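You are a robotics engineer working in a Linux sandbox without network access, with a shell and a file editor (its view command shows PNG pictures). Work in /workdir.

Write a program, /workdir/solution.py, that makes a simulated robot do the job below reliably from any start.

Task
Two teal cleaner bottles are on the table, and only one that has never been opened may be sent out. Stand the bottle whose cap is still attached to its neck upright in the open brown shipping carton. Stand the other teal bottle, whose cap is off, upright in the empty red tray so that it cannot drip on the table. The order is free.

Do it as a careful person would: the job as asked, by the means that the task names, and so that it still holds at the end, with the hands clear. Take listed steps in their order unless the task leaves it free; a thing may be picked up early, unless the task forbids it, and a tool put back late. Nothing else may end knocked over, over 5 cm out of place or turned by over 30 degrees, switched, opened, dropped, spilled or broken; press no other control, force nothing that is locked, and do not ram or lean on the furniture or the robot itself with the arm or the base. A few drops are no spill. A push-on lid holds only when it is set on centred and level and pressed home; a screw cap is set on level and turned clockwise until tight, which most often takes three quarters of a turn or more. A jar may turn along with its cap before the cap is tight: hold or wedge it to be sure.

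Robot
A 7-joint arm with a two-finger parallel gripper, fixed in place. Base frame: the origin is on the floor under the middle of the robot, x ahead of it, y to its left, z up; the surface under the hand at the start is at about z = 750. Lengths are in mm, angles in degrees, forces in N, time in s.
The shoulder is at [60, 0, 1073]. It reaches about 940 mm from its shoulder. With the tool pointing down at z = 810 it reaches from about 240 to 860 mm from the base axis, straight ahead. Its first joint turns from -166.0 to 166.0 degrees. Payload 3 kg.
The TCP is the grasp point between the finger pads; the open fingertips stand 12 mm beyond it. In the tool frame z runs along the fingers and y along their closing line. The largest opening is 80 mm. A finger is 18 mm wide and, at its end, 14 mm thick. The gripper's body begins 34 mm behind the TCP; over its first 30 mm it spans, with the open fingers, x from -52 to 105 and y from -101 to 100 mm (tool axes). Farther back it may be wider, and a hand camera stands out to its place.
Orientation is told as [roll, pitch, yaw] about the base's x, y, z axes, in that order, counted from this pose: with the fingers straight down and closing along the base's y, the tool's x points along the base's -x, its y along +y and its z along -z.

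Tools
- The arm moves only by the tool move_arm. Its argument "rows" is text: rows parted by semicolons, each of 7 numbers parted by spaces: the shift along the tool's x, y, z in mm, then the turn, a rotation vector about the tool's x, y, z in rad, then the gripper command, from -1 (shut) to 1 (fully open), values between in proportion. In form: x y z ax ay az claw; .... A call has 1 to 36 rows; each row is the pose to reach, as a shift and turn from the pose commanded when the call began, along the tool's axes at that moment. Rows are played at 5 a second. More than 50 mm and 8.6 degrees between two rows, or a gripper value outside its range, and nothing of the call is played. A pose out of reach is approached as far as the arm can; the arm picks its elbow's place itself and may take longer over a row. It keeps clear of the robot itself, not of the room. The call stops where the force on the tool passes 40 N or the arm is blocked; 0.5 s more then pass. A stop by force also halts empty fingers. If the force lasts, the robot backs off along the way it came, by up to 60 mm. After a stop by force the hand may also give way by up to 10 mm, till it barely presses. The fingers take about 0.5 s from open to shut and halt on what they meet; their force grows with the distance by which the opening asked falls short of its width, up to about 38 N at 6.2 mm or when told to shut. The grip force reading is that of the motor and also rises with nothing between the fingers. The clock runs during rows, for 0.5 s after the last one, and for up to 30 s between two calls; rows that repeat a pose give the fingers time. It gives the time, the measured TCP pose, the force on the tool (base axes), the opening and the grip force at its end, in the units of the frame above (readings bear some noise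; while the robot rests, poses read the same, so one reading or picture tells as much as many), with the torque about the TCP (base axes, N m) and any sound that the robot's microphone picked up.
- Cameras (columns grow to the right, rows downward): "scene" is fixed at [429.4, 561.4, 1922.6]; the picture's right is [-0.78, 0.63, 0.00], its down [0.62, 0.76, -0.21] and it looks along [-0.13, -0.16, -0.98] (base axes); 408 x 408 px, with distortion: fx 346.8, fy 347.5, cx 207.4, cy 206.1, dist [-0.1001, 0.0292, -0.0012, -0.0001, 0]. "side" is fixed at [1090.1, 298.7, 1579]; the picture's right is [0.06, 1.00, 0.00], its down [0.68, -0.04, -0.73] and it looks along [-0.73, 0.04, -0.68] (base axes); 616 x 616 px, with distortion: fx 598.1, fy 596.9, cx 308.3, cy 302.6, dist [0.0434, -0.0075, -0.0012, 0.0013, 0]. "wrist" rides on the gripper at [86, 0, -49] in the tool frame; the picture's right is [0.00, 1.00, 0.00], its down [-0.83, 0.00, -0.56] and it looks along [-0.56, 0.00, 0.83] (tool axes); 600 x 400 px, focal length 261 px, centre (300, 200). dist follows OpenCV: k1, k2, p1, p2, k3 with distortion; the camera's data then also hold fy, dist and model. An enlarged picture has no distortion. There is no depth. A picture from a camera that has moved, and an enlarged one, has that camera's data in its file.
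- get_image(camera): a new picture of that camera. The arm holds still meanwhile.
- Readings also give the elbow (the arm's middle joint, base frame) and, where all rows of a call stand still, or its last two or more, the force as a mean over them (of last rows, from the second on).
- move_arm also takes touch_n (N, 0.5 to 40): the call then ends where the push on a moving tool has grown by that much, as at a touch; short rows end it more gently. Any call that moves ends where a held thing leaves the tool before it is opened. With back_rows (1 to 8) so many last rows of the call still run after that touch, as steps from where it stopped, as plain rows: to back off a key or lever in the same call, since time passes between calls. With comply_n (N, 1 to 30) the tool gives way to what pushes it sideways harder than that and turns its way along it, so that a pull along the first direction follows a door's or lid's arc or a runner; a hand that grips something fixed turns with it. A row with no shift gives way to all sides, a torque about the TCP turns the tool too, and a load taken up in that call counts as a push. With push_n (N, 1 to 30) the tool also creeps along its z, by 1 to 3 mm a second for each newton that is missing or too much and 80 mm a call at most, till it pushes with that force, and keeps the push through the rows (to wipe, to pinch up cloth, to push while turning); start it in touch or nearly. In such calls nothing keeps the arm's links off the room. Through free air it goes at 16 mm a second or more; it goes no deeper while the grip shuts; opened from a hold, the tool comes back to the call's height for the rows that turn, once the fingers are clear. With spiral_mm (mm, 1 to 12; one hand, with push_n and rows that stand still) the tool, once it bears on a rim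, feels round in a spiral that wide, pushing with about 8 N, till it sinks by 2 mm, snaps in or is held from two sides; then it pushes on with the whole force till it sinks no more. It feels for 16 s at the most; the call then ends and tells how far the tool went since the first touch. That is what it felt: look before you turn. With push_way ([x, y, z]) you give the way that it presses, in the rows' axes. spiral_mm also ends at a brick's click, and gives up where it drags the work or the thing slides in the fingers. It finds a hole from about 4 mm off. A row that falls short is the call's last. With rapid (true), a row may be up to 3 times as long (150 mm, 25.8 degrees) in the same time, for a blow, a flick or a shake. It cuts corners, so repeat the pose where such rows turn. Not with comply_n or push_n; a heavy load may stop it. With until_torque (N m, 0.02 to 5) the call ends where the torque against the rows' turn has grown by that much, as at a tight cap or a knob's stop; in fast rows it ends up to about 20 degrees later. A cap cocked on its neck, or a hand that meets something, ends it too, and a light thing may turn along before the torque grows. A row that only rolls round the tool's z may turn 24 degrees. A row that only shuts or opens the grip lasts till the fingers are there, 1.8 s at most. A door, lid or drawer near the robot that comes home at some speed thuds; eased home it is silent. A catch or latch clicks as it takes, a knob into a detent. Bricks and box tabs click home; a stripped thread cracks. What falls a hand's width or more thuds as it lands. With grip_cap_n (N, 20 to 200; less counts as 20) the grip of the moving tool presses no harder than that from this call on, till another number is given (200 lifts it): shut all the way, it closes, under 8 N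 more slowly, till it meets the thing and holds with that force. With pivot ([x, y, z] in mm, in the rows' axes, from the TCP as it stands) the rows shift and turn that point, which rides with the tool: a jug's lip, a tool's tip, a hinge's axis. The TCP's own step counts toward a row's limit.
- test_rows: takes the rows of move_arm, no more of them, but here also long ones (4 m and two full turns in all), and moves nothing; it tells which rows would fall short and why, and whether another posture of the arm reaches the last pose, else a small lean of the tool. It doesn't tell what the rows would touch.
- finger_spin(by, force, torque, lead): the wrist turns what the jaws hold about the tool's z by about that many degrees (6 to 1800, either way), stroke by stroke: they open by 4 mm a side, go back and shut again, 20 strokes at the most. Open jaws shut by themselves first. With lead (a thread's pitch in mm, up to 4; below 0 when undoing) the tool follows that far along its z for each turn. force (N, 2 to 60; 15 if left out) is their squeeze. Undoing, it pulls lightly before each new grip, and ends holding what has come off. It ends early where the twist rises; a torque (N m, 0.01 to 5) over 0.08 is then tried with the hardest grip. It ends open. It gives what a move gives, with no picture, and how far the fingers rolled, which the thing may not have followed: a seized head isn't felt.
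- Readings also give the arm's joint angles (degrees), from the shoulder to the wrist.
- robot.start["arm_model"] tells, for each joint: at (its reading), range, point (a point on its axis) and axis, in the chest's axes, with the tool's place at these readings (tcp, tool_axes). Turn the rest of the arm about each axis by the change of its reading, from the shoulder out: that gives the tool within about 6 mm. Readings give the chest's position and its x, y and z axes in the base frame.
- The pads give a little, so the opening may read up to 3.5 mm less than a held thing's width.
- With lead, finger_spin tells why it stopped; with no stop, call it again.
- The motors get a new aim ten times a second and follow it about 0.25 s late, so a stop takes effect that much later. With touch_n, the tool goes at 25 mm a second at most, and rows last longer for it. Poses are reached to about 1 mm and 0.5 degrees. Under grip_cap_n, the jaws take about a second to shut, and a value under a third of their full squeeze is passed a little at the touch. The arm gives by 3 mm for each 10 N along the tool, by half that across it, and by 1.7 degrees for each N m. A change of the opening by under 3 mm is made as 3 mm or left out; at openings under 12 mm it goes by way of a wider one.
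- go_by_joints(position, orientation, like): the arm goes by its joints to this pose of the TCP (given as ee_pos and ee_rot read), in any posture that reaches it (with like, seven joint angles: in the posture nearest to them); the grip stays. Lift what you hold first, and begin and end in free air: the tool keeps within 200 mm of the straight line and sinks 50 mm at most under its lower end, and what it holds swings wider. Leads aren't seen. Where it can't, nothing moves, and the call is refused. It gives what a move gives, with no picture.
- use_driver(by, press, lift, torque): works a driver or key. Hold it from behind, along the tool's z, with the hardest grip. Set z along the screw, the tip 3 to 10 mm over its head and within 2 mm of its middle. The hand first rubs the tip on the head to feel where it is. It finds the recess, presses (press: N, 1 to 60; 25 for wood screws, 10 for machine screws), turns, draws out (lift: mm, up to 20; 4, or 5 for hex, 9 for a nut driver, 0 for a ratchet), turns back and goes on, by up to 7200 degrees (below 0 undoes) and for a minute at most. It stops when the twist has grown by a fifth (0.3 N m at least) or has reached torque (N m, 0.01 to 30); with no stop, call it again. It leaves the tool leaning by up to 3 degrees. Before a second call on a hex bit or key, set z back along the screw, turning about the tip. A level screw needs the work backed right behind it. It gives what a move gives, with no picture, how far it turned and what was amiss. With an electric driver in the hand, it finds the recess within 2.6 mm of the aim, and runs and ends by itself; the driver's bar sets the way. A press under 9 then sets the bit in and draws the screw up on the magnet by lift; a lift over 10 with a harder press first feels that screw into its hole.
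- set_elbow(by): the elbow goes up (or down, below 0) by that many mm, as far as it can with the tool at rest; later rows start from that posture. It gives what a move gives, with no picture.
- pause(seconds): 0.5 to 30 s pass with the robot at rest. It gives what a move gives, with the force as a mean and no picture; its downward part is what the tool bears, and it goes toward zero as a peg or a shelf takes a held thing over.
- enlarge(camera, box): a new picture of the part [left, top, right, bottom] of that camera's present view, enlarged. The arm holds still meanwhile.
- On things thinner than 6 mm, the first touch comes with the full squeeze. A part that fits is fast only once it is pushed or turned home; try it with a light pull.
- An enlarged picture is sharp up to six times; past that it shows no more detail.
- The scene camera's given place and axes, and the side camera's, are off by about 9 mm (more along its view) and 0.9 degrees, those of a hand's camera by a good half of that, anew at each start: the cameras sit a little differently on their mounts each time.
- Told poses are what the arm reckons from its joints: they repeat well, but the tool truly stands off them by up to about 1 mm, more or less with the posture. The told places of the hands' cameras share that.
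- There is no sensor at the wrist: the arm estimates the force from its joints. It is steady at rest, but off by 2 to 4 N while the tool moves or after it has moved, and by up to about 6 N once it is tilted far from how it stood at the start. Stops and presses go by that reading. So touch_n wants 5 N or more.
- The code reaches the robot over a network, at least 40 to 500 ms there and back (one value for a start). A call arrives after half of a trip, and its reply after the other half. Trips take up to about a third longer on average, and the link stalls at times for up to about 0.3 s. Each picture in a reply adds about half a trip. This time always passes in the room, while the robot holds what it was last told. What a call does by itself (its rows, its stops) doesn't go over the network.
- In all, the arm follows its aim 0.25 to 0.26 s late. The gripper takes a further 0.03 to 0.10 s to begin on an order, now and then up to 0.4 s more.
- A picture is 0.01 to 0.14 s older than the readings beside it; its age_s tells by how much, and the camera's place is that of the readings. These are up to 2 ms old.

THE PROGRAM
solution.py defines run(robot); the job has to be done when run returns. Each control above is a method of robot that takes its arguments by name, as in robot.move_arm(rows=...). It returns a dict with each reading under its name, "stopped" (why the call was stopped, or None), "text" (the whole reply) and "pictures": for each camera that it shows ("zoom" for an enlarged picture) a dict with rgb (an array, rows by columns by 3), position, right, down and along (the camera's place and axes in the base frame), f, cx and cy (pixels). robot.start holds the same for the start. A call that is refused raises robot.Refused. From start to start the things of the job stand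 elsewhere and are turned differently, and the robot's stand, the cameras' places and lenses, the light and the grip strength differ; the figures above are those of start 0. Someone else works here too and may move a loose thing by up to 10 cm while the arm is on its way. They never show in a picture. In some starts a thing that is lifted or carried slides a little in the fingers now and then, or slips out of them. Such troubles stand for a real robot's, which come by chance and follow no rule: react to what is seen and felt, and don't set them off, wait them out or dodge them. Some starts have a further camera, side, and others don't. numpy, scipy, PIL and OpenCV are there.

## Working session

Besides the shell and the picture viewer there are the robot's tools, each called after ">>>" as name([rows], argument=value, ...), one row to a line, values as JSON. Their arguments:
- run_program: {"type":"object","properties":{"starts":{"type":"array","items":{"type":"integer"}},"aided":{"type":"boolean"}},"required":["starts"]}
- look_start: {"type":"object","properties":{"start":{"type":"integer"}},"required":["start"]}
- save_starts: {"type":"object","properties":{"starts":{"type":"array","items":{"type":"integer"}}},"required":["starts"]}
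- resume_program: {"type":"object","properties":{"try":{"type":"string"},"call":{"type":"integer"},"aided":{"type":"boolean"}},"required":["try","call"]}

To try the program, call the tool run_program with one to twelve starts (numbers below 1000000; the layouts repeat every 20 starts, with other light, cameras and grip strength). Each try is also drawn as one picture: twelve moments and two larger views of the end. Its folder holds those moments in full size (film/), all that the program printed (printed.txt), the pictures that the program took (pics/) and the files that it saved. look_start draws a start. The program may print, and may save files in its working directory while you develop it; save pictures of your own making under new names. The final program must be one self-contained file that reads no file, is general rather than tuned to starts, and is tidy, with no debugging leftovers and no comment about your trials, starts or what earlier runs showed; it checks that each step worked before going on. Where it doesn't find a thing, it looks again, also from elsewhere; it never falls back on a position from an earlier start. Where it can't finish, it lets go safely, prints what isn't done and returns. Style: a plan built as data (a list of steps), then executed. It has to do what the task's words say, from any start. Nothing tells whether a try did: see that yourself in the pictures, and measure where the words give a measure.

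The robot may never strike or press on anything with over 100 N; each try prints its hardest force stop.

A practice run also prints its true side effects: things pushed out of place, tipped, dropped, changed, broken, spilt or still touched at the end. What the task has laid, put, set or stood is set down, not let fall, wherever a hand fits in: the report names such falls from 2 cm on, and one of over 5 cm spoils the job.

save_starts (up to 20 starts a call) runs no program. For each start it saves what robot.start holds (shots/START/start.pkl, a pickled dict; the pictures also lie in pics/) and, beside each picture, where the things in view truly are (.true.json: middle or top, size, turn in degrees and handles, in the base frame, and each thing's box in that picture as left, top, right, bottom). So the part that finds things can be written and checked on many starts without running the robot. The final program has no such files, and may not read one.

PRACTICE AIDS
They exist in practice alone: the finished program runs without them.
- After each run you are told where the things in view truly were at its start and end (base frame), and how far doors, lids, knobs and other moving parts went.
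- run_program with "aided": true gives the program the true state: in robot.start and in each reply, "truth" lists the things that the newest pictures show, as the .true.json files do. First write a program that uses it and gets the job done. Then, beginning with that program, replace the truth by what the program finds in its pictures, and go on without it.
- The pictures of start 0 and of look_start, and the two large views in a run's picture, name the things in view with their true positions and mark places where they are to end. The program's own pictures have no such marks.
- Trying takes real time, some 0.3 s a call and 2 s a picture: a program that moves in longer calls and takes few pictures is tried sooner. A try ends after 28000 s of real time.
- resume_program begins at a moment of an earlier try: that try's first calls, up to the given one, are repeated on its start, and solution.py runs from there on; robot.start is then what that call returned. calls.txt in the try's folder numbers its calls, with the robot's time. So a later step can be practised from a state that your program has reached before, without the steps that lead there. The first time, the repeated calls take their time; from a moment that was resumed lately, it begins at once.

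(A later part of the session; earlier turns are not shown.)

```bash
cd /workdir; head -70 runs/018_start1/log.txt | cut -c1-200; ls runs/018_start1/pics | head -30
```

```text
== survey []
   1.6 [428.2, 227.2, 1129.9, -211.7, 0.0] F [-0.1, 2.8, 1.6] w 80.0 4  
   7.5 [283.7, 401.2, 1206.4, -87.0, 21.7] F [0.2, -2.1, 1.9] w 80.0 26  
   11.4 [200.9, 500.0, 1250.5, -14.7, 33.8] F [-1.2, 0.5, 2.9] w 80.0 16  
   13.8 [398.2, 394.0, 1250.1, -15.3, 34.1] F [1.2, -0.5, 1.0] w 80.0 7  
   16.3 [534.6, 215.0, 1249.5, -14.9, 33.8] F [-1.0, -0.7, 2.6] w 80.0 7  
mount [-5.5  -2.75 -3.    0.3 ] 0.85255927
capped bottle [558.  426.4 750. ] 36 0.0 match 1.22 shade 0.99
open bottle [434.8 606.4 750. ] -40 0.0 match 1.34 shade 0.25
== locate ['capped bottle', 'brown carton']
   23.0 [616.2, 220.0, 1199.7, -14.8, 22.1] F [0.8, -1.1, 0.5] w 80.0 4  
brown carton [657. 230. 107.] [1.   0.62 0.98]
   25.3 [528.2, 400.9, 1199.9, -15.2, 22.2] F [2.0, -0.1, 1.9] w 80.0 7  
capped bottle [558.  427.2 750. ] 36 0.0 match 1.20 shade 1.00
open bottle [434.4 607.2 750. ] -40 0.0 match 1.64 shade 0.28
== grasp ['capped bottle', 'brown carton']
   27.5 [557.6, 427.1, 1050.4, -14.8, -0.2] F [-0.8, 3.1, 0.4] w 80.0 5  
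capped bottle [558.  425.6 750. ] 34 0.0 match 1.29 shade 1.25
   29.7 [558.3, 425.5, 985.1, -15.2, -0.1] F [-0.4, 1.5, 1.0] w 80.0 6  
   31.4 [558.2, 425.6, 985.2, -15.2, 0.0] F [0.2, 2.3, 1.6] w 39.6 4  
== carry ['capped bottle', 'brown carton']
   33.2 [560.3, 423.3, 1059.5, -14.9, -0.1] F [0.9, 0.0, -2.5] w 39.6 5  
held [2.6 1.4 0.6] [562.3 424.6 824.9] 0.3 0.95
brown carton [658. 228. 107.] [0.41 0.94 0.94]
brown carton [583. 240.  40.] [0.63 0.24 0.95]
!! the brown carton is no longer where it was
   36.1 [558.5, 426.1, 1058.5, -15.2, -0.1] F [1.8, 1.3, 0.2] w 39.6 2  
   37.8 [558.2, 426.1, 1009.3, -15.2, -0.1] F [1.4, 0.5, -2.0] w 39.6 5  
   40.8 [558.7, 426.4, 985.2, -15.2, -0.1] F [-0.9, 3.5, -0.5] w 39.6 14 stopped in row 12: the force on the tool changed by as much as was ask 
   42.5 [558.6, 426.4, 985.1, -15.2, 0.3] F [0.7, 1.4, 1.7] w 44.6 4  
   43.8 [558.6, 426.4, 985.1, -15.2, 0.3] F [0.5, 1.5, 1.5] w 79.6 2  
let go [ 1.6 -0.4 -0.5] 0.96
   46.0 [558.6, 426.0, 1054.7, -15.2, 0.3] F [-0.5, 1.4, 1.8] w 79.6 6  
== locate ['capped bottle', 'brown carton']
   47.3 [559.0, 426.4, 1130.9, -15.3, 0.1] F [2.1, 1.8, 0.0] w 79.6 3  
   49.4 [619.2, 214.3, 1199.0, -15.0, 21.9] F [-0.4, -1.1, 0.8] w 79.6 7  
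brown carton [657. 230. 107.] [1.   0.63 0.99]
   52.0 [530.6, 402.2, 1200.2, -14.9, 22.1] F [-1.9, 1.1, 2.6] w 79.6 7  
capped bottle [558.3 428.1 750. ] 38 0.0 match 1.17 shade 1.00
open bottle [434.8 606.8 750. ] -39 0.0 match 1.61 shade 0.26
== grasp ['capped bottle', 'brown carton']
   54.4 [557.8, 428.2, 1049.2, -15.1, -0.1] F [2.0, 1.9, 1.1] w 79.6 5  
capped bottle [558.3 426.5 750. ] 35 0.0 match 1.29 shade 1.27
   56.6 [558.7, 427.0, 985.2, -15.0, 0.2] F [1.0, 0.7, 0.4] w 79.6 6  
   58.5 [558.7, 426.9, 985.3, -15.0, 0.0] F [-0.2, 0.4, 1.8] w 39.6 4  
== carry ['capped bottle', 'brown carton']
   60.3 [561.0, 424.9, 1059.4, -15.2, 0.0] F [0.5, 1.7, -2.3] w 39.6 5  
held [0.8 2.4 0.6] [561.6 426.5 824.7] 0.4 0.97
brown carton [658. 228. 107.] [0.41 0.94 0.96]
brown carton [589. 246.  41.] [0.65 0.2  0.97]
!! the brown carton is no longer where it was
   63.4 [558.9, 426.2, 1059.2, -14.9, 0.3] F [0.2, 1.2, -0.2] w 39.6 2  
   65.2 [558.9, 426.2, 1009.8, -14.9, 0.1] F [0.0, 0.9, -0.9] w 39.6 5  
   68.3 [558.7, 427.2, 985.4, -15.0, 0.1] F [1.4, 1.6, -0.9] w 39.6 14 stopped in row 12: the force on the tool changed by as much as was ask 
   70.0 [558.7, 425.8, 985.4, -14.9, 0.1] F [0.4, 1.3, 1.2] w 44.6 4  
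   71.3 [558.7, 425.8, 985.4, -14.9, 0.1] F [0.2, 1.4, 1.3] w 79.6 2  
let go [ 2.  -0.8 -0.3] 0.98
   73.6 [558.3, 425.9, 1054.8, -14.9, 0.1] F [0.3, 1.5, 1.3] w 79.6 6  
== locate ['capped bottle', 'brown carton']
   74.9 [558.8, 425.7, 1130.7, -14.9, 0.1] F [0.5, 1.9, 1.2] w 79.6 3  
   77.0 [619.5, 214.2, 1198.3, -14.8, 21.7] F [0.1, 1.3, 0.9] w 79.6 7  
brown carton [657. 230. 107.] [1.   0.63 0.99]
   79.3 [529.3, 404.2, 1200.0, -15.0, 22.1] F [-1.0, -1.2, 1.5] w 79.6 7  
capped bottle [558.5 427.8 750. ] 36 0.0 match 1.18 shade 0.99
open bottle [434.8 606.8 750. ] -42 0.0 match 1.63 shade 0.26
== grasp ['capped bottle', 'brown carton']
   81.6 [558.8, 427.4, 1050.0, -15.1, 0.2] F [0.1, 1.9, 1.3] w 79.6 5  
capped bottle [558.5 426.2 750. ] 34 0.0 match 1.31 shade 1.20
   83.8 [559.1, 426.3, 985.3, -15.0, -0.1] F [0.6, 1.3, 1.8] w 79.6 6  
   85.5 [559.1, 426.3, 985.3, -15.0, -0.1] F [0.6, 1.4, 1.4] w 39.6 4  
000_scene.json
000_scene.png
000_side.json
000_side.png
000_wrist.json
000_wrist.png
005_wrist.json
005_wrist.png
008_wrist.json
008_wrist.png
010_wrist.json
010_wrist.png
013_wrist.json
013_wrist.png
015_wrist.json
015_wrist.png
017_wrist.json
017_wrist.png
022_wrist.json
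022_wrist.png
030_wrist.json
030_wrist.png
035_wrist.json
035_wrist.png
037_wrist.json
037_wrist.png
040_wrist.json
040_wrist.png
045_wrist.json
045_wrist.png
```

```bash
cd /workdir; head -150 runs/018_start4/log.txt | cut -c1-200; ls runs/018_start4/pics | head -40
```

```text
== survey []
   1.4 [-50.8, 511.7, 1129.9, -282.2, 0.1] F [0.9, 1.5, 1.1] w 79.9 3  
   7.4 [59.6, 514.0, 1203.8, -116.7, 21.1] F [-0.2, 0.4, 0.4] w 79.9 26  
   11.5 [127.6, 515.6, 1250.4, -15.0, 34.1] F [-1.8, 1.4, 2.7] w 79.9 17  
   14.0 [338.8, 439.0, 1250.2, -15.1, 34.0] F [-1.9, 1.0, 0.4] w 79.9 7  
   16.6 [497.9, 279.6, 1249.8, -15.1, 34.0] F [-1.2, 1.2, 0.6] w 79.9 7  
mount [-2.     4.625  2.25  -0.3  ] 0.95486695
capped bottle [483.2 416.  750. ] -15 0.0 match 1.10 shade 1.00
open bottle [373.6 650.4 750. ] 153 0.0 match 1.12 shade 0.24
== locate ['capped bottle', 'brown carton']
   23.9 [644.0, 261.9, 1200.0, -15.0, 22.9] F [-0.5, 0.2, 0.8] w 79.9 5  
brown carton [687. 280. 124.] [1.   0.63 0.96]
   26.4 [454.2, 388.0, 1200.2, -14.7, 22.2] F [-0.8, -0.1, 0.7] w 79.9 7  
capped bottle [481.6 415.6 750. ] -12 0.0 match 1.32 shade 1.01
== grasp ['capped bottle', 'brown carton']
   28.8 [481.7, 414.8, 1049.6, -15.1, -0.1] F [0.1, 0.4, 1.2] w 79.9 5  
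capped bottle [480.  415.2 750. ] -12 0.0 match 1.14 shade 1.09
   31.2 [480.7, 415.5, 985.2, -15.2, 0.0] F [0.5, 0.5, 1.0] w 79.9 6  
   33.0 [480.6, 415.6, 985.3, -15.3, 0.0] F [0.1, 0.8, 0.9] w 39.5 4  
== carry ['capped bottle', 'brown carton']
   34.6 [487.0, 416.5, 1057.6, -14.9, -0.0] F [0.2, 1.0, 1.5] w 0.0 7 stopped in row 5: the held thing left the tool; the commanded pose is  
!! the bottle slipped out of the fingers
   37.4 [486.9, 416.4, 1057.8, -14.9, -0.0] F [-0.1, 1.1, 1.3] w 79.9 8  
   39.3 [487.2, 416.3, 1117.3, -14.9, -0.0] F [-0.8, 1.1, 0.2] w 79.9 6  
== locate ['capped bottle', 'brown carton']
   41.5 [644.6, 260.8, 1201.3, -15.1, 22.7] F [-1.3, 0.2, -0.2] w 79.9 7  
brown carton [687. 280. 124.] [1.   0.64 0.98]
   44.1 [455.5, 389.7, 1199.6, -15.2, 22.2] F [0.0, 0.8, 0.0] w 79.9 7  
capped bottle [487.  416.4 750. ] -15 0.0 match 1.37 shade 1.02
== grasp ['capped bottle', 'brown carton']
   46.4 [486.5, 415.7, 1049.5, -14.8, -0.4] F [-0.9, 1.1, 2.3] w 79.9 5  
capped bottle [485.4 415.6 750. ] -12 0.0 match 1.14 shade 1.11
   48.7 [486.1, 416.3, 985.2, -14.9, 0.3] F [-1.0, 1.1, 1.6] w 79.9 6  
   50.6 [485.9, 416.5, 985.2, -15.0, 0.4] F [-1.4, 1.2, 1.6] w 39.3 4  
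== carry ['capped bottle', 'brown carton']
   53.0 [521.5, 422.2, 1059.0, -14.9, 0.4] F [-0.6, 1.3, -0.7] w 39.3 7  
held [ 2.7 -1.6  1.2] [523.6 419.7 825. ] 0.6 0.91
brown carton [688. 284. 124.] [0.33 0.75 0.91]
brown carton [607. 268.  32.] [0.44 0.32 0.89]
!! the brown carton is no longer where it was
   56.2 [485.7, 416.6, 1059.5, -15.0, 0.4] F [0.6, 0.4, -2.1] w 39.3 3  
   57.9 [485.9, 416.3, 1008.9, -14.9, 0.5] F [-0.3, 2.2, 0.6] w 39.3 5  
   60.9 [486.7, 416.7, 985.4, -14.9, 0.1] F [-0.3, 2.5, 0.1] w 39.3 14 stopped in row 11: the force on the tool changed by as much as was ask 
   62.6 [485.5, 416.9, 985.1, -15.0, 0.2] F [0.6, 1.4, 1.9] w 44.2 4  
   64.0 [485.5, 416.9, 985.2, -15.0, 0.2] F [0.5, 1.4, 2.0] w 79.9 2  
let go [ 0.4  2.  -1.3] 0.88
   66.4 [485.9, 416.3, 1055.4, -14.9, 0.4] F [0.1, 0.2, 1.1] w 79.9 6  
== locate ['capped bottle', 'brown carton']
   67.9 [486.1, 416.1, 1130.1, -14.9, 0.4] F [-0.7, 0.5, 2.7] w 79.9 3  
   70.0 [644.0, 261.3, 1199.6, -15.2, 22.5] F [-1.2, 2.2, 1.0] w 79.9 7  
brown carton [687. 281. 124.] [1.   0.64 0.97]
   72.6 [458.8, 385.1, 1201.1, -15.2, 22.1] F [1.4, 1.6, 1.0] w 79.9 7  
capped bottle [487.6 414.6 750. ] -14 0.0 match 1.34 shade 1.00
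== grasp ['capped bottle', 'brown carton']
   75.0 [488.0, 415.0, 1049.9, -14.9, -0.1] F [-0.9, 0.5, 1.5] w 79.9 5  
capped bottle [486.8 413.8 750. ] -16 0.0 match 1.17 shade 1.14
   77.4 [487.0, 413.7, 985.1, -14.9, 0.0] F [-0.1, -0.1, 2.5] w 79.9 6  
   79.3 [486.9, 413.9, 985.0, -14.9, 0.0] F [-0.2, 0.3, 2.3] w 39.3 4  
== carry ['capped bottle', 'brown carton']
   81.7 [522.8, 420.1, 1058.3, -14.9, 0.0] F [-1.5, 1.5, -0.2] w 39.3 7  
held [2.2 1.4 2. ] [524.9 421.4 825.3] 0.2 0.97
brown carton [687. 284. 124.] [0.33 0.72 0.9 ]
brown carton [608. 264.  35.] [0.48 0.38 0.91]
   88.3 [604.8, 263.5, 1091.0, -14.9, -0.1] F [0.3, 1.3, -0.8] w 39.3 19  
== set_down ['capped bottle', 'brown carton']
   90.4 [605.5, 264.0, 1011.6, -14.9, 0.2] F [0.4, 1.1, -0.5] w 39.3 7  
   93.3 [605.1, 263.8, 988.2, -14.9, 0.2] F [-1.0, 0.3, 1.4] w 39.3 14 stopped in row 11: the force on the tool changed by as much as was ask 
== let_go ['capped bottle', 'brown carton']
   94.9 [605.0, 263.9, 988.2, -14.9, 0.2] F [-1.0, 0.2, 3.9] w 44.2 4  
   96.2 [605.1, 263.9, 988.2, -14.9, 0.2] F [-1.0, 0.2, 3.8] w 79.9 2  
let go [ 3.6 -1.5 -2. ] 1.09
   98.6 [604.7, 262.8, 1058.2, -14.9, 0.2] F [-0.6, 1.8, 0.7] w 79.9 6  
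== confirm ['capped bottle', 'brown carton']
   100.0 [604.7, 263.2, 1130.1, -14.9, 0.2] F [0.1, 1.8, 1.8] w 79.9 3  
   101.8 [572.5, 248.1, 1199.9, -15.0, 22.0] F [-1.1, -0.3, 1.8] w 79.9 5  
capped bottle [606.2 265.  750. ] -37 0.0 match 1.41 shade 0.99
brown carton [610. 268.  40.] [1.   0.22 0.9 ]
brown carton [666. 273. 131.] [0.88 0.47 0.87]
confirm lean 0.0 room 3.3 [606. 265. 754.]
== locate ['open bottle', 'red tray']
   107.4 [167.5, 630.8, 1199.2, -15.0, 31.7] F [-0.3, 0.7, 1.8] w 79.9 15  
red tray [192. 772. 142.] [1.   0.67 0.98]
   109.9 [338.5, 576.2, 1199.4, -15.1, 26.2] F [-0.3, 0.6, 0.6] w 79.9 6  
open bottle [373.6 650.8 750. ] 155 0.0 match 1.68 shade 0.03
== grasp ['open bottle', 'red tray']
   112.5 [362.3, 638.0, 1047.5, -14.9, 15.1] F [-0.1, 0.6, 0.8] w 79.9 6  
open bottle [372.8 650.  750. ] 153 0.0 match 1.50 shade 0.12
   114.9 [372.9, 649.7, 985.6, -15.0, 14.8] F [1.1, 0.7, 1.2] w 79.9 6  
   116.8 [372.9, 649.6, 985.7, -15.0, 14.8] F [0.4, 1.3, 0.8] w 33.7 4  
== carry ['open bottle', 'red tray']
   118.5 [372.1, 650.1, 1059.7, -15.0, 14.8] F [-0.6, 1.5, 0.4] w 0.0 5 stopped in row 5: the held thing left the tool; the commanded pose is  
!! the bottle slipped out of the fingers
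   121.3 [372.3, 650.0, 1059.5, -15.1, 14.8] F [-0.6, 1.7, 0.5] w 79.9 8  
   123.2 [361.9, 637.9, 1117.7, -14.9, 14.9] F [0.2, 2.9, 0.9] w 79.9 6  
== locate ['open bottle', 'red tray']
   125.3 [167.8, 631.4, 1199.1, -15.0, 32.3] F [0.6, 1.3, 1.5] w 79.9 7  
red tray [192. 772. 142.] [1.   0.69 0.98]
   127.8 [336.4, 576.9, 1200.6, -15.0, 26.2] F [-1.5, 1.4, 1.5] w 79.9 6  
open bottle [366.1 652.4 750. ] 158 0.0 match 0.19 shade 0.99
open bottle [370.8 690.  750. ] 18 0.0 match 0.55 shade 0.73
open bottle [393.6 679.6 750. ] 122 0.0 match 0.49 shade 0.69
open bottle [417.6 784.  750. ] 6 0.0 match 0.43 shade nan
open bottle [417.6 784.  750. ] 6 0.0 match 0.43 shade nan
open bottle [417.6 784.  750. ] 6 0.0 match 0.43 shade nan
open bottle [564.8 318.8 750. ] 126 0.0 match 0.34 shade nan
open bottle [564.8 318.8 750. ] 126 0.0 match 0.34 shade nan
open bottle [564.8 318.8 750. ] 126 0.0 match 0.34 shade nan
open bottle [586.  292.4 750. ] -58 0.0 match 0.31 shade nan
   131.0 [65.1, 521.5, 1250.6, -15.3, 34.1] F [-1.0, 0.6, 1.9] w 79.9 9  
   133.7 [285.1, 468.7, 1248.3, -14.8, 33.7] F [-2.5, 1.0, 1.5] w 79.9 7  
   136.2 [461.6, 329.9, 1250.6, -15.2, 34.1] F [-1.4, 1.5, 2.4] w 79.9 7  
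open bottle [618.4 256.8 750. ] -34 0.0 match 0.95 shade 1.05
open bottle [618.4 256.8 750. ] -34 0.0 match 0.95 shade 1.05
open bottle [618.4 256.8 750. ] -34 0.0 match 0.95 shade 1.05
open bottle [618.4 256.8 750. ] -34 0.0 match 0.95 shade 1.05
open bottle [587.2 280.  750. ] -42 0.0 match 0.54 shade 0.59
open bottle [587.2 280.  750. ] 138 0.0 match 0.54 shade 0.59
   139.7 [530.3, 21.7, 1250.2, -14.9, 38.0] F [-0.4, 2.3, 1.3] w 79.9 9  
   143.0 [522.5, 382.9, 1248.6, -15.2, 42.0] F [-1.4, 0.2, -0.6] w 79.9 11  
   146.6 [209.3, 580.3, 1250.0, -14.9, 41.8] F [-1.0, 0.6, 2.3] w 79.9 11  
   151.7 [-119.6, 433.2, 1249.7, -14.9, 38.2] F [0.2, 1.1, 2.0] w 79.9 11  
   155.3 [274.6, 337.5, 1250.8, -14.9, 19.9] F [-1.5, 2.9, 1.5] w 79.9 12  
open bottle [607.2 264.  750. ] -30 0.0 match 0.71 shade 1.13
open bottle [607.2 264.  750. ] -30 0.0 match 0.71 shade 1.13
open bottle [607.2 264.  750. ] -30 0.0 match 0.71 shade 1.13
open bottle [607.2 264.  750. ] -30 0.0 match 0.71 shade 1.13
open bottle [607.2 264.  750. ] -30 0.0 match 0.71 shade 1.13
open bottle [607.2 264.  750. ] -30 0.0 match 0.71 shade 1.13
open bottle [607.2 264.  750. ] 150 0.0 match 0.71 shade 1.13
open bottle [607.2 264.  750. ] 150 0.0 match 0.71 shade 1.13
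open bottle [607.2 264.  750. ] 150 0.0 match 0.71 shade 1.13
open bottle [348.  683.2 750. ] 124 0.0 match 0.39 shade 0.73
   159.5 [127.1, 516.1, 1249.9, -15.2, 33.9] F [-0.7, 2.6, 1.9] w 79.9 7  
   162.2 [339.6, 439.0, 1250.0, -14.9, 34.0] F [-0.4, 1.8, 2.3] w 79.9 7  
   164.8 [499.1, 280.2, 1250.8, -14.8, 34.2] F [-0.5, -0.7, 0.6] w 79.9 7  
open bottle [609.2 263.2 750. ] 142 0.0 match 0.92 shade 0.88
open bottle [609.2 263.2 750. ] 142 0.0 match 0.92 shade 0.88
open bottle [609.2 263.2 750. ] 142 0.0 match 0.92 shade 0.88
open bottle [609.2 263.2 750. ] 142 0.0 match 0.92 shade 0.88
open bottle [609.2 263.2 750. ] 142 0.0 match 0.92 shade 0.88
open bottle [609.2 263.2 750. ] 142 0.0 match 0.92 shade 0.88
open bottle [609.2 263.2 750. ] 142 0.0 match 0.92 shade 0.88
open bottle [579.2 287.6 750. ] -46 0.0 match 0.46 shade 0.68
open bottle [440.  835.6 750. ] -14 0.0 match 0.32 shade nan
   168.9 [528.4, 20.7, 1249.9, -15.3, 38.0] F [-0.1, 0.6, 0.7] w 79.9 8  
   173.0 [521.5, 381.7, 1250.3, -15.0, 42.1] F [-1.0, 2.1, 2.6] w 79.9 11  
   176.3 [207.9, 579.4, 1249.6, -14.9, 41.9] F [0.8, 0.6, 1.4] w 79.9 11  
   180.4 [-119.4, 434.8, 1250.9, -14.7, 38.3] F [0.7, 0.7, 1.7] w 79.9 10  
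   184.0 [274.5, 336.7, 1250.2, -14.9, 19.7] F [-1.1, 0.7, -0.5] w 79.9 12  
open bottle [606.4 264.8 750. ] -33 0.0 match 0.71 shade 1.14
000_scene.json
000_scene.png
000_side.json
000_side.png
000_wrist.json
000_wrist.png
005_wrist.json
005_wrist.png
008_wrist.json
008_wrist.png
010_wrist.json
010_wrist.png
013_wrist.json
013_wrist.png
015_wrist.json
015_wrist.png
017_wrist.json
017_wrist.png
027_wrist.json
027_wrist.png
029_wrist.json
029_wrist.png
031_wrist.json
031_wrist.png
037_wrist.json
037_wrist.png
044_wrist.json
044_wrist.png
049_wrist.json
049_wrist.png
052_wrist.json
052_wrist.png
054_wrist.json
054_wrist.png
059_wrist.json
059_wrist.png
067_wrist.json
067_wrist.png
072_wrist.json
072_wrist.png
```

```bash
cd /workdir; cat /tmp/tile.py | head -20; python3 /tmp/tile.py view/a.png 2 600 runs/018_start1/pics/022_wrist.png runs/018_start4/pics/037_wrist.png runs/018_start4/pics/013_wrist.png runs/018_start1/pics/013_wrist.png
```

```text
import sys,cv2,numpy as np
out=sys.argv[1]; cols=int(sys.argv[2]); w=int(sys.argv[3])
ims=[]
for f in sys.argv[4:]:
    im=cv2.imread(f)
    im=cv2.resize(im,(w,int(w*im.shape[0]/im.shape[1])),interpolation=cv2.INTER_AREA if w<im.shape[1] else cv2.INTER_CUBIC)
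    cv2.putText(im,'/'.join(f.split('/')[-3:]).replace('/pics','').replace('.png','')[-30:],(5,18),0,0.55,(0,255,255),2)
    ims.append(im)
while len(ims)%cols: ims.append(np.zeros_like(ims[0]))
rows=[]
for r in range(0,len(ims),cols):
    h=max(i.shape[0] for i in ims[r:r+cols])
    rows.append(np.hstack([np.pad(i,((0,h-i.shape[0]),(0,0),(0,0))) for i in ims[r:r+cols]]))
cv2.imwrite(out,np.vstack(rows))
```

View /workdir/view/a.png

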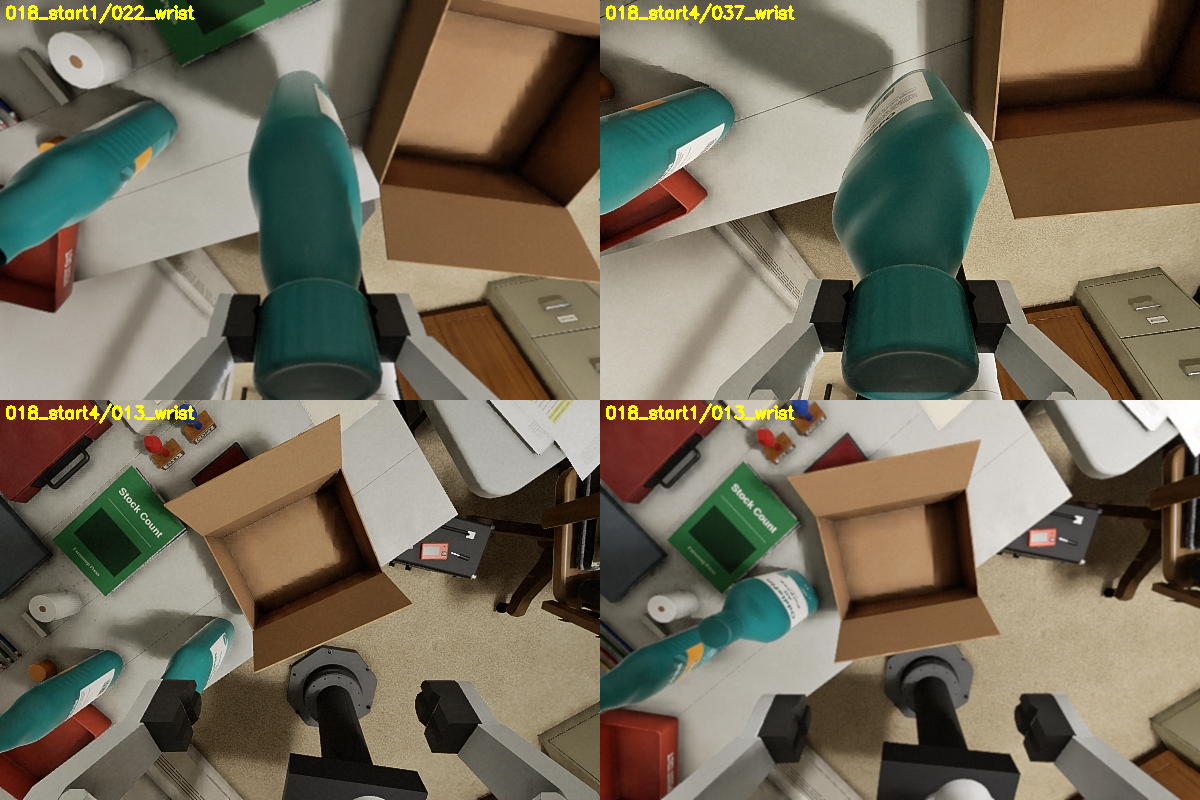

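View /workdir/runs/018_start4/film.png

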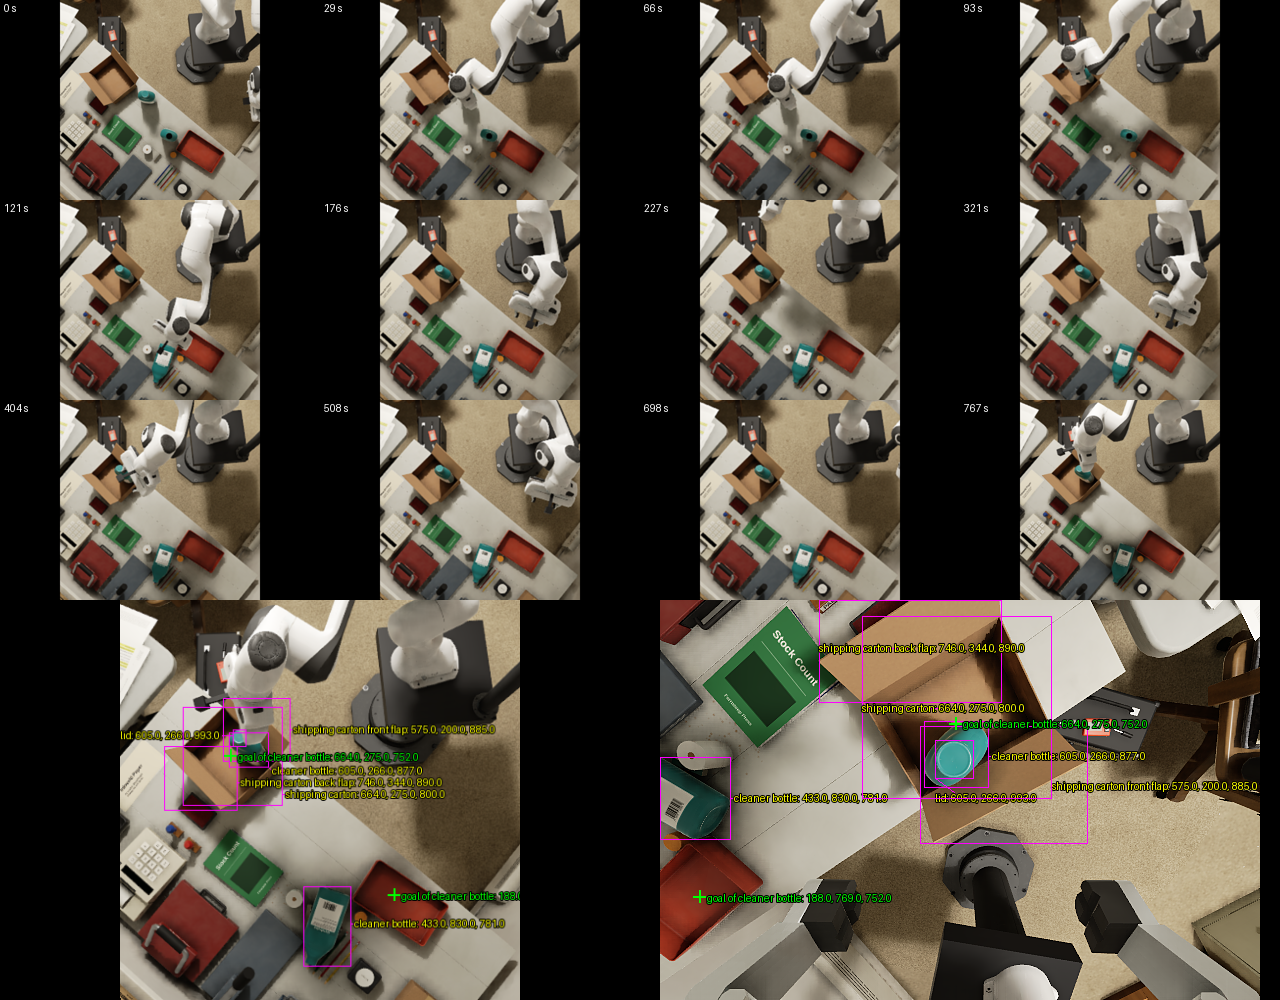

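```bash
cd /workdir; ls runs; grep -l "left the tool" runs/*/log.txt runs/*/printed.txt 2>/dev/null | head -50; cat dev/lib1.py | head -120
```

```text
002_start0
003_start0
003_start11
003_start14
004_start1
004_start2
004_start20
004_start3
004_start4
004_start5
004_start6
004_start7
005_start3
006_start3
007_start10
007_start12
007_start13
007_start15
007_start16
007_start17
007_start18
007_start19
007_start8
007_start9
008_start1
008_start15
008_start2
008_start4
008_start5
008_start6
008_start8
008_start9
009_start5
010_start12
010_start19
010_start3
011_start12
012_start12
013_start12
013_start13
013_start19
013_start3
014_start0
014_start12
014_start19
014_start7
015_start19
016_start19
017_start19
018_start1
018_start2
018_start4
018_start5
runs/004_start3/log.txt
runs/004_start7/log.txt
runs/007_start12/log.txt
runs/007_start13/log.txt
runs/007_start19/log.txt
runs/010_start12/log.txt
runs/010_start19/log.txt
runs/010_start3/log.txt
runs/013_start12/log.txt
runs/018_start4/log.txt
runs/003_start0/printed.txt
import numpy as np, cv2, pickle, time
from scipy.spatial.transform import Rotation as Rot
R0=np.diag([-1.,1.,-1.])
SH=np.array([60.,0,1073])
def rz(a): return Rot.from_euler('z',a,degrees=True).as_matrix()
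def ry(a): return Rot.from_euler('y',a,degrees=True).as_matrix()
def rot_of(e): return Rot.from_euler('xyz',e,degrees=True).as_matrix()@R0
def bearing(p): return np.degrees(np.arctan2(p[1]-SH[1],p[0]-SH[0]))
def handR(h,t): return rz(h)@ry(-t)@rz(180)@R0
def wrap(a,lo=-180): return (a-lo)%360+lo
def stretch(p,t):
    t=np.radians(t); r=np.hypot(p[0]-60,p[1])
    return np.hypot(r-207*np.sin(t)-88*np.cos(t),p[2]+207*np.cos(t)-88*np.sin(t)-1073)
LOG=open('log.txt','w')
def say(*a): print(*a,file=LOG,flush=True)
class Arm:
    def __init__(s,robot):
        s.r=robot; s.last=robot.start; s.claw=1.; s.log=[]
    def pose(s): return np.array(s.last['ee_pos'],float),rot_of(s.last['ee_rot'])
    def state(s):
        p,R=s.pose()
        y=R[:,1]; h=np.degrees(np.arctan2(y[1],y[0]))+90
        f=rz(h)[:,0]; t=np.degrees(np.arctan2(R[:,2]@f,-R[2,2]))
        return np.r_[p,wrap(h-bearing(p),-315),t]
    def go(s,p,twist=None,tilt=None,step=40,turn=7,tag='',**kw):
        a=s.state(); b=np.r_[p,a[3] if twist is None else twist,a[4] if tilt is None else tilt]
        ang=np.hypot(b[3]+bearing(b)-a[3]-bearing(a),b[4]-a[4])
        n=int(np.ceil(max(1,np.linalg.norm(b[:3]-a[:3])/step,ang/turn)))
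        pts=[a+(b-a)*k/n for k in range(1,n+1)]
        while pts:
            part,pts=pts[:22 if ang>150 else 35],pts[22 if ang>150 else 35:]
            if not pts: part.append(part[-1])
            p0,Ra=s.pose()
            rows=[np.r_[Ra.T@(q[:3]-p0),Rot.from_matrix(Ra.T@handR(bearing(q)+q[3],q[4])).as_rotvec(),s.claw] for q in part]
            s.last=s.r.move_arm(rows=';'.join(' '.join('%.4f'%v for v in r) for r in rows),**kw)
            if s.last['stopped']: break
        s.show(tag+' err %.1f'%np.linalg.norm(s.pose()[0]-b[:3])); return s.last
    def grip(s,c,n=4,**kw):
        s.claw=c
        s.last=s.r.move_arm(rows=';'.join(['0 0 0 0 0 0 %.3f'%c]*n),**kw); s.show('grip'); return s.last
    def show(s,tag):
        l=s.last
        extra=[x for x in l['text'].split('\n') if x.split(':')[0] not in ('time_s','ee_pos','ee_rot','wrist_force','moment','width','gripper_force','joint angles','elbow','joints allow a turn about the tool\'s z of','chest position','chest axes','mean force')]
        say(tag,l['time_s'],np.round(s.state()).tolist(),'F',l['wrist_force'],'w',l['width'],l['gripper_force'],np.round(l['joint angles']).tolist(),extra)
    def pic(s,cam,tag):
        r=s.r.get_image(camera=cam)
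        tr=r.get('truth') or []
        s.log.append(dict(tag=tag,cam=cam,pic=r['pictures'][cam],truth=tr,last={k:v for k,v in s.last.items() if k not in('pictures','truth')}))
        return tr
def things(tr,old=None):
    o=dict(old or {})
    bs=[t for t in tr if t['name']=='cleaner bottle']
    lids=[t for t in tr if t['name']=='lid' and t['centre'][2]>900]
    for t in tr:
        if 'top' in t: o['carton' if 'carton' in t['name'] else 'tray']=np.r_[t['top'][:2],750,t['yaw'],0]
    for name,b in zip(('capped','open'),bs): 
        if len(bs)==2: o[name]=np.r_[b['centre'],b['yaw'],b['tilt']]
    for k in o:
        if old and k in old and np.abs(o[k]-old[k])[:2].max()>4: say('   CHANGED',k,old[k],o[k])
    return o
def polar(r,b,z): return np.array([60+r*np.cos(np.radians(b)),r*np.sin(np.radians(b)),z])
def run(robot):
    a=Arm(robot)
    try: job(a,robot)
    finally: pickle.dump(a.log,open('log.pkl','wb'))
def look(a,xy,tag,o):
    r=np.hypot(xy[0]-60,xy[1]); b=bearing(xy)
    a.go(polar(min(r-40,640),b,1200),-15,20 if r<700 else 35,tag='look')
    return things(a.pic('wrist',tag),o)
```

```bash
cd /workdir; for f in runs/004_start3 runs/004_start7 runs/007_start12 runs/007_start13 runs/007_start19 runs/010_start12 runs/010_start19 runs/010_start3 runs/013_start12; do echo "## $f"; grep -B2 -A1 "left the tool" $f/log.txt | sed -e 's/\[[-0-9., ]*\] \[/[/' | cut -c1-190 | head -24; done
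```

```text
## runs/004_start3
down err 0.4 21.7 [313.0, 414.0, 987.0, -15.0, -0.0] F [-1.4, 1.1, -0.3] w 79.9 0.1 []
grip 23.6 [313.0, 414.0, 987.0, -15.0, -0.0] F [-1.3, 0.7, -0.3] w 38.6 33.7 []
lift err 137.6 25.0 [313.0, 413.0, 1054.0, -15.0, 0.0] F [-0.7, 1.0, 0.3] w 0.0 26.5 ['stopped in row 4: the held thing left the tool; the commanded pose is now the measured one']
   CHANGED capped [320. 406. 874. -34.   0.]
## runs/004_start7
down err 0.8 62.8 [516.0, 506.0, 987.0, -15.0, -0.0] F [-0.5, -0.5, 2.5] w 79.7 0.0 []
grip 64.9 [516.0, 506.0, 987.0, -15.0, -0.0] F [-0.1, -0.5, 2.5] w 33.8 36.0 []
lift err 1.6 66.7 [514.0, 506.0, 1066.0, -15.0, -0.0] F [-0.5, -1.8, 0.1] w 0.0 19.7 ['stopped in row 5: the held thing left the tool; the commanded pose is now the measured one']
grip 73.0 [514.0, 506.0, 1066.0, -15.0, -0.0] F [-0.1, -1.9, -0.1] w 80.0 0.0 []
## runs/007_start12
down err 0.2 52.1 [326.0, 531.0, 987.0, -15.0, 25.0] F [-1.3, 0.8, 0.7] w 79.4 0.1 []
grip 53.8 [326.0, 531.0, 987.0, -15.0, 25.0] F [-1.3, 0.9, 1.1] w 34.1 26.9 []
lift err 14.5 55.1 [326.0, 531.0, 1052.0, -15.0, 25.0] F [-0.9, 0.0, -1.0] w 0.0 19.2 ['stopped in row 5: the held thing left the tool; the commanded pose is now the measured one']
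grip 59.6 [326.0, 531.0, 1052.0, -15.0, 25.0] F [-1.0, 0.2, -0.9] w 79.9 0.1 []
--
grip 69.6 [326.0, 530.0, 987.0, -15.0, 25.0] F [-0.5, -0.2, -0.1] w 34.1 26.8 []
lift err 0.6 71.5 [326.0, 529.0, 1067.0, -15.0, 25.0] F [-0.7, -0.4, -2.4] w 34.1 27.3 []
carry err 337.0 72.6 [282.0, 577.0, 1066.0, -15.0, 25.0] F [-2.0, 0.0, -0.5] w 0.0 17.2 ['stopped in row 4: the held thing left the tool; the commanded pose is now the measured one']
   CHANGED open [304. 551. 874.  79.   0.]
--
grip 87.3 [305.0, 551.0, 987.0, -15.0, 25.0] F [-1.5, 0.2, 0.7] w 34.1 26.9 []
lift err 0.2 89.2 [305.0, 551.0, 1067.0, -15.0, 25.0] F [-1.4, -0.3, -4.0] w 34.1 26.6 []
carry err 179.4 91.7 [175.0, 693.0, 1067.0, -15.0, 25.0] F [-0.5, -0.7, -0.5] w 0.0 20.8 ['stopped in row 10: the held thing left the tool; the commanded pose is now the measured one']
   CHANGED open [198. 669. 874.  91.   0.]
## runs/007_start13
down err 0.2 57.3 [334.0, 660.0, 987.0, -15.0, 30.0] F [-0.5, -1.4, -2.8] w 80.0 0.0 []
grip 59.3 [334.0, 660.0, 986.0, -15.0, 30.0] F [-0.7, -0.2, -2.6] w 33.4 39.9 []
lift err 22.2 60.7 [334.0, 660.0, 1045.0, -15.0, 30.0] F [-2.3, -1.6, -1.9] w 0.0 30.8 ['stopped in row 4: the held thing left the tool; the commanded pose is now the measured one']
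grip 66.0 [334.0, 660.0, 1045.0, -15.0, 30.0] F [-1.2, -0.2, -1.5] w 80.0 0.0 []
## runs/007_start19
down err 0.8 64.1 [405.0, 542.0, 986.0, -15.0, 10.0] F [-0.1, 0.6, 1.6] w 79.8 0.0 []
grip 66.2 [405.0, 542.0, 987.0, -15.0, 10.0] F [-0.6, 0.5, 1.6] w 33.9 42.2 []
lift err 18.8 67.8 [405.0, 542.0, 1048.0, -15.0, 10.0] F [-0.1, -0.8, 1.6] w 0.0 32.4 ['stopped in row 4: the held thing left the tool; the commanded pose is now the measured one']
grip 73.4 [405.0, 542.0, 1048.0, -15.0, 10.0] F [-0.2, -1.1, 1.6] w 80.1 0.0 []
--
grip 85.0 [404.0, 544.0, 986.0, -15.0, 10.0] F [-0.1, -0.1, 2.0] w 33.9 42.0 []
lift err 0.7 87.1 [404.0, 542.0, 1067.0, -15.0, 10.0] F [-0.4, 0.1, -1.8] w 33.9 41.9 []
carry err 340.9 88.7 [326.0, 589.0, 1067.0, -15.0, 10.0] F [1.7, 0.3, -0.1] w 0.0 31.8 ['stopped in row 5: the held thing left the tool; the commanded pose is now the measured one']
   CHANGED open [364. 572. 876. -47.   4.]
--
down err 0.8 104.3 [357.0, 571.0, 986.0, -15.0, 10.0] F [0.5, -0.2, 0.4] w 80.1 0.1 []
grip 106.4 [357.0, 571.0, 986.0, -15.0, 10.0] F [0.1, -0.4, 0.5] w 33.9 42.3 []
lift err 17.8 107.9 [357.0, 570.0, 1049.0, -15.0, 10.0] F [-0.1, -0.4, 1.5] w 0.0 22.1 ['stopped in row 4: the held thing left the tool; the commanded pose is now the measured one']
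grip 113.5 [357.0, 571.0, 1049.0, -15.0, 10.0] F [0.0, 0.0, 2.0] w 80.1 0.0 []
## runs/010_start12
grip 7.9 [326.0, 532.0, 968.0, -167.0, 0.0] F [-1.7, -0.3, -0.9] w 40.3 26.8 []
 err 0.8 9.6 [325.0, 531.0, 1040.0, -167.0, 0.0] F [-1.7, 1.1, -2.3] w 40.3 26.8 []
 err 1.2 11.0 [280.0, 583.0, 1040.0, -168.0, 0.0] F [-0.7, 0.3, -0.5] w 0.0 20.8 ['stopped in row 5: the held thing left the tool; the commanded pose is now the measured one']
grip 14.9 [280.0, 582.0, 1040.0, -168.0, -0.0] F [-0.7, 0.3, -0.5] w 79.9 0.1 []
--
 err 0.9 23.7 [240.0, 625.0, 1056.0, -165.0, 0.0] F [-0.5, 0.4, -3.0] w 33.9 27.2 []
 err 0.6 25.3 [289.0, 573.0, 1056.0, -164.0, -0.0] F [-1.5, 0.6, -3.4] w 33.9 26.4 []
 err 1.4 26.5 [288.0, 573.0, 1010.0, -164.0, -0.0] F [-0.6, 0.2, 1.6] w 0.0 20.5 ['stopped in row 4: the held thing left the tool; the commanded pose is now the measured one']
grip 30.4 [288.0, 573.0, 1010.0, -164.0, -0.0] F [-0.9, -0.6, 0.1] w 79.9 0.1 []
--
 err 0.3 52.0 [286.0, 572.0, 984.0, -168.0, 0.0] F [-0.1, 1.1, 0.7] w 80.1 0.1 []
grip 53.6 [286.0, 572.0, 984.0, -169.0, -0.0] F [-0.3, 1.4, 0.2] w 33.7 27.4 []
 err 0.6 55.0 [286.0, 572.0, 1056.0, -169.0, -0.0] F [-0.3, -0.4, -1.3] w 0.0 19.2 ['stopped in row 5: the held thing left the tool; the commanded pose is now the measured one']
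grip 58.9 [286.0, 572.0, 1056.0, -169.0, 0.0] F [-0.5, -0.6, -1.5] w 79.9 0.0 []
--
 err 0.1 63.0 [290.0, 574.0, 968.0, -168.0, 0.0] F [-1.1, 0.6, -0.5] w 79.9 0.1 []
grip 64.4 [290.0, 574.0, 968.0, -168.0, 0.0] F [-1.1, 0.1, -0.9] w 40.3 27.2 []
 err 2.8 65.7 [290.0, 574.0, 1037.0, -168.0, -0.0] F [-1.8, 0.3, -1.2] w 0.0 14.8 ['stopped in row 4: the held thing left the tool; the commanded pose is now the measured one']
grip 69.6 [290.0, 574.0, 1037.0, -168.0, -0.0] F [-1.8, -0.1, -1.3] w 80.1 0.0 []
## runs/010_start19
 err 1.2 70.6 [404.0, 540.0, 984.0, -114.0, 0.0] F [1.8, 0.5, 0.0] w 80.1 0.0 []
grip 72.4 [404.0, 540.0, 984.0, -114.0, 0.0] F [1.5, 0.6, 0.1] w 33.2 41.8 []
 err 6.5 73.9 [402.0, 541.0, 1050.0, -114.0, 0.0] F [1.8, -0.5, 0.5] w 0.0 33.1 ['stopped in row 4: the held thing left the tool; the commanded pose is now the measured one']
grip 78.2 [403.0, 541.0, 1049.0, -114.0, 0.0] F [2.2, -0.2, 0.3] w 80.1 0.0 []
--
 err 0.6 103.9 [401.0, 542.0, 984.0, -113.0, -0.0] F [0.6, 1.5, -0.1] w 79.8 0.0 []
grip 105.8 [401.0, 542.0, 984.0, -113.0, 0.0] F [1.1, 0.1, -0.1] w 33.2 42.0 []
 err 7.9 107.4 [401.0, 542.0, 1048.0, -113.0, -0.0] F [-0.1, 0.4, 1.2] w 0.0 32.9 ['stopped in row 4: the held thing left the tool; the commanded pose is now the measured one']
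grip 111.7 [401.0, 542.0, 1048.0, -113.0, -0.0] F [-0.1, 0.3, 1.7] w 80.1 0.0 []
## runs/010_start3
 err 0.5 7.9 [343.0, 586.0, 968.0, -122.0, 0.0] F [-0.5, -0.1, 0.3] w 79.9 0.0 []
grip 9.4 [343.0, 586.0, 968.0, -122.0, 0.0] F [-0.6, -0.1, 0.5] w 39.7 33.4 []
 err 2.0 10.7 [344.0, 586.0, 1038.0, -122.0, -0.0] F [0.2, -0.9, -0.5] w 0.0 24.9 ['stopped in row 4: the held thing left the tool; the commanded pose is now the measured one']
grip 14.5 [344.0, 586.0, 1038.0, -122.0, 0.0] F [0.6, -0.9, -1.3] w 79.9 0.1 []
--
 err 0.5 73.6 [344.0, 587.0, 968.0, -125.0, -0.0] F [1.0, 0.8, 0.5] w 79.9 0.1 []
grip 75.2 [344.0, 587.0, 968.0, -125.0, -0.0] F [1.0, 0.8, 0.4] w 39.4 33.7 []
 err 0.2 76.7 [344.0, 587.0, 1040.0, -125.0, -0.0] F [0.1, 0.7, -0.1] w 0.0 20.3 ['stopped in row 5: the held thing left the tool; the commanded pose is now the measured one']
grip 80.5 [344.0, 587.0, 1040.0, -125.0, -0.0] F [0.1, 0.6, 0.1] w 79.9 0.0 []
## runs/013_start12
 err 0.8 97.7 [414.0, 402.0, 985.0, -135.0, 0.0] F [-1.1, -0.1, -0.2] w 79.6 0.0 []
grip 99.3 [414.0, 402.0, 985.0, -135.0, 0.0] F [-1.2, 0.1, -0.4] w 38.5 27.1 []
 err 0.8 100.7 [413.0, 403.0, 1045.0, -135.0, -0.0] F [-0.8, 0.3, -0.3] w 0.0 20.7 ['stopped in row 4: the held thing left the tool; the commanded pose is now the measured one']
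grip 104.6 [413.0, 403.0, 1044.0, -135.0, -0.0] F [-0.7, 0.3, -0.4] w 79.9 0.0 []
```

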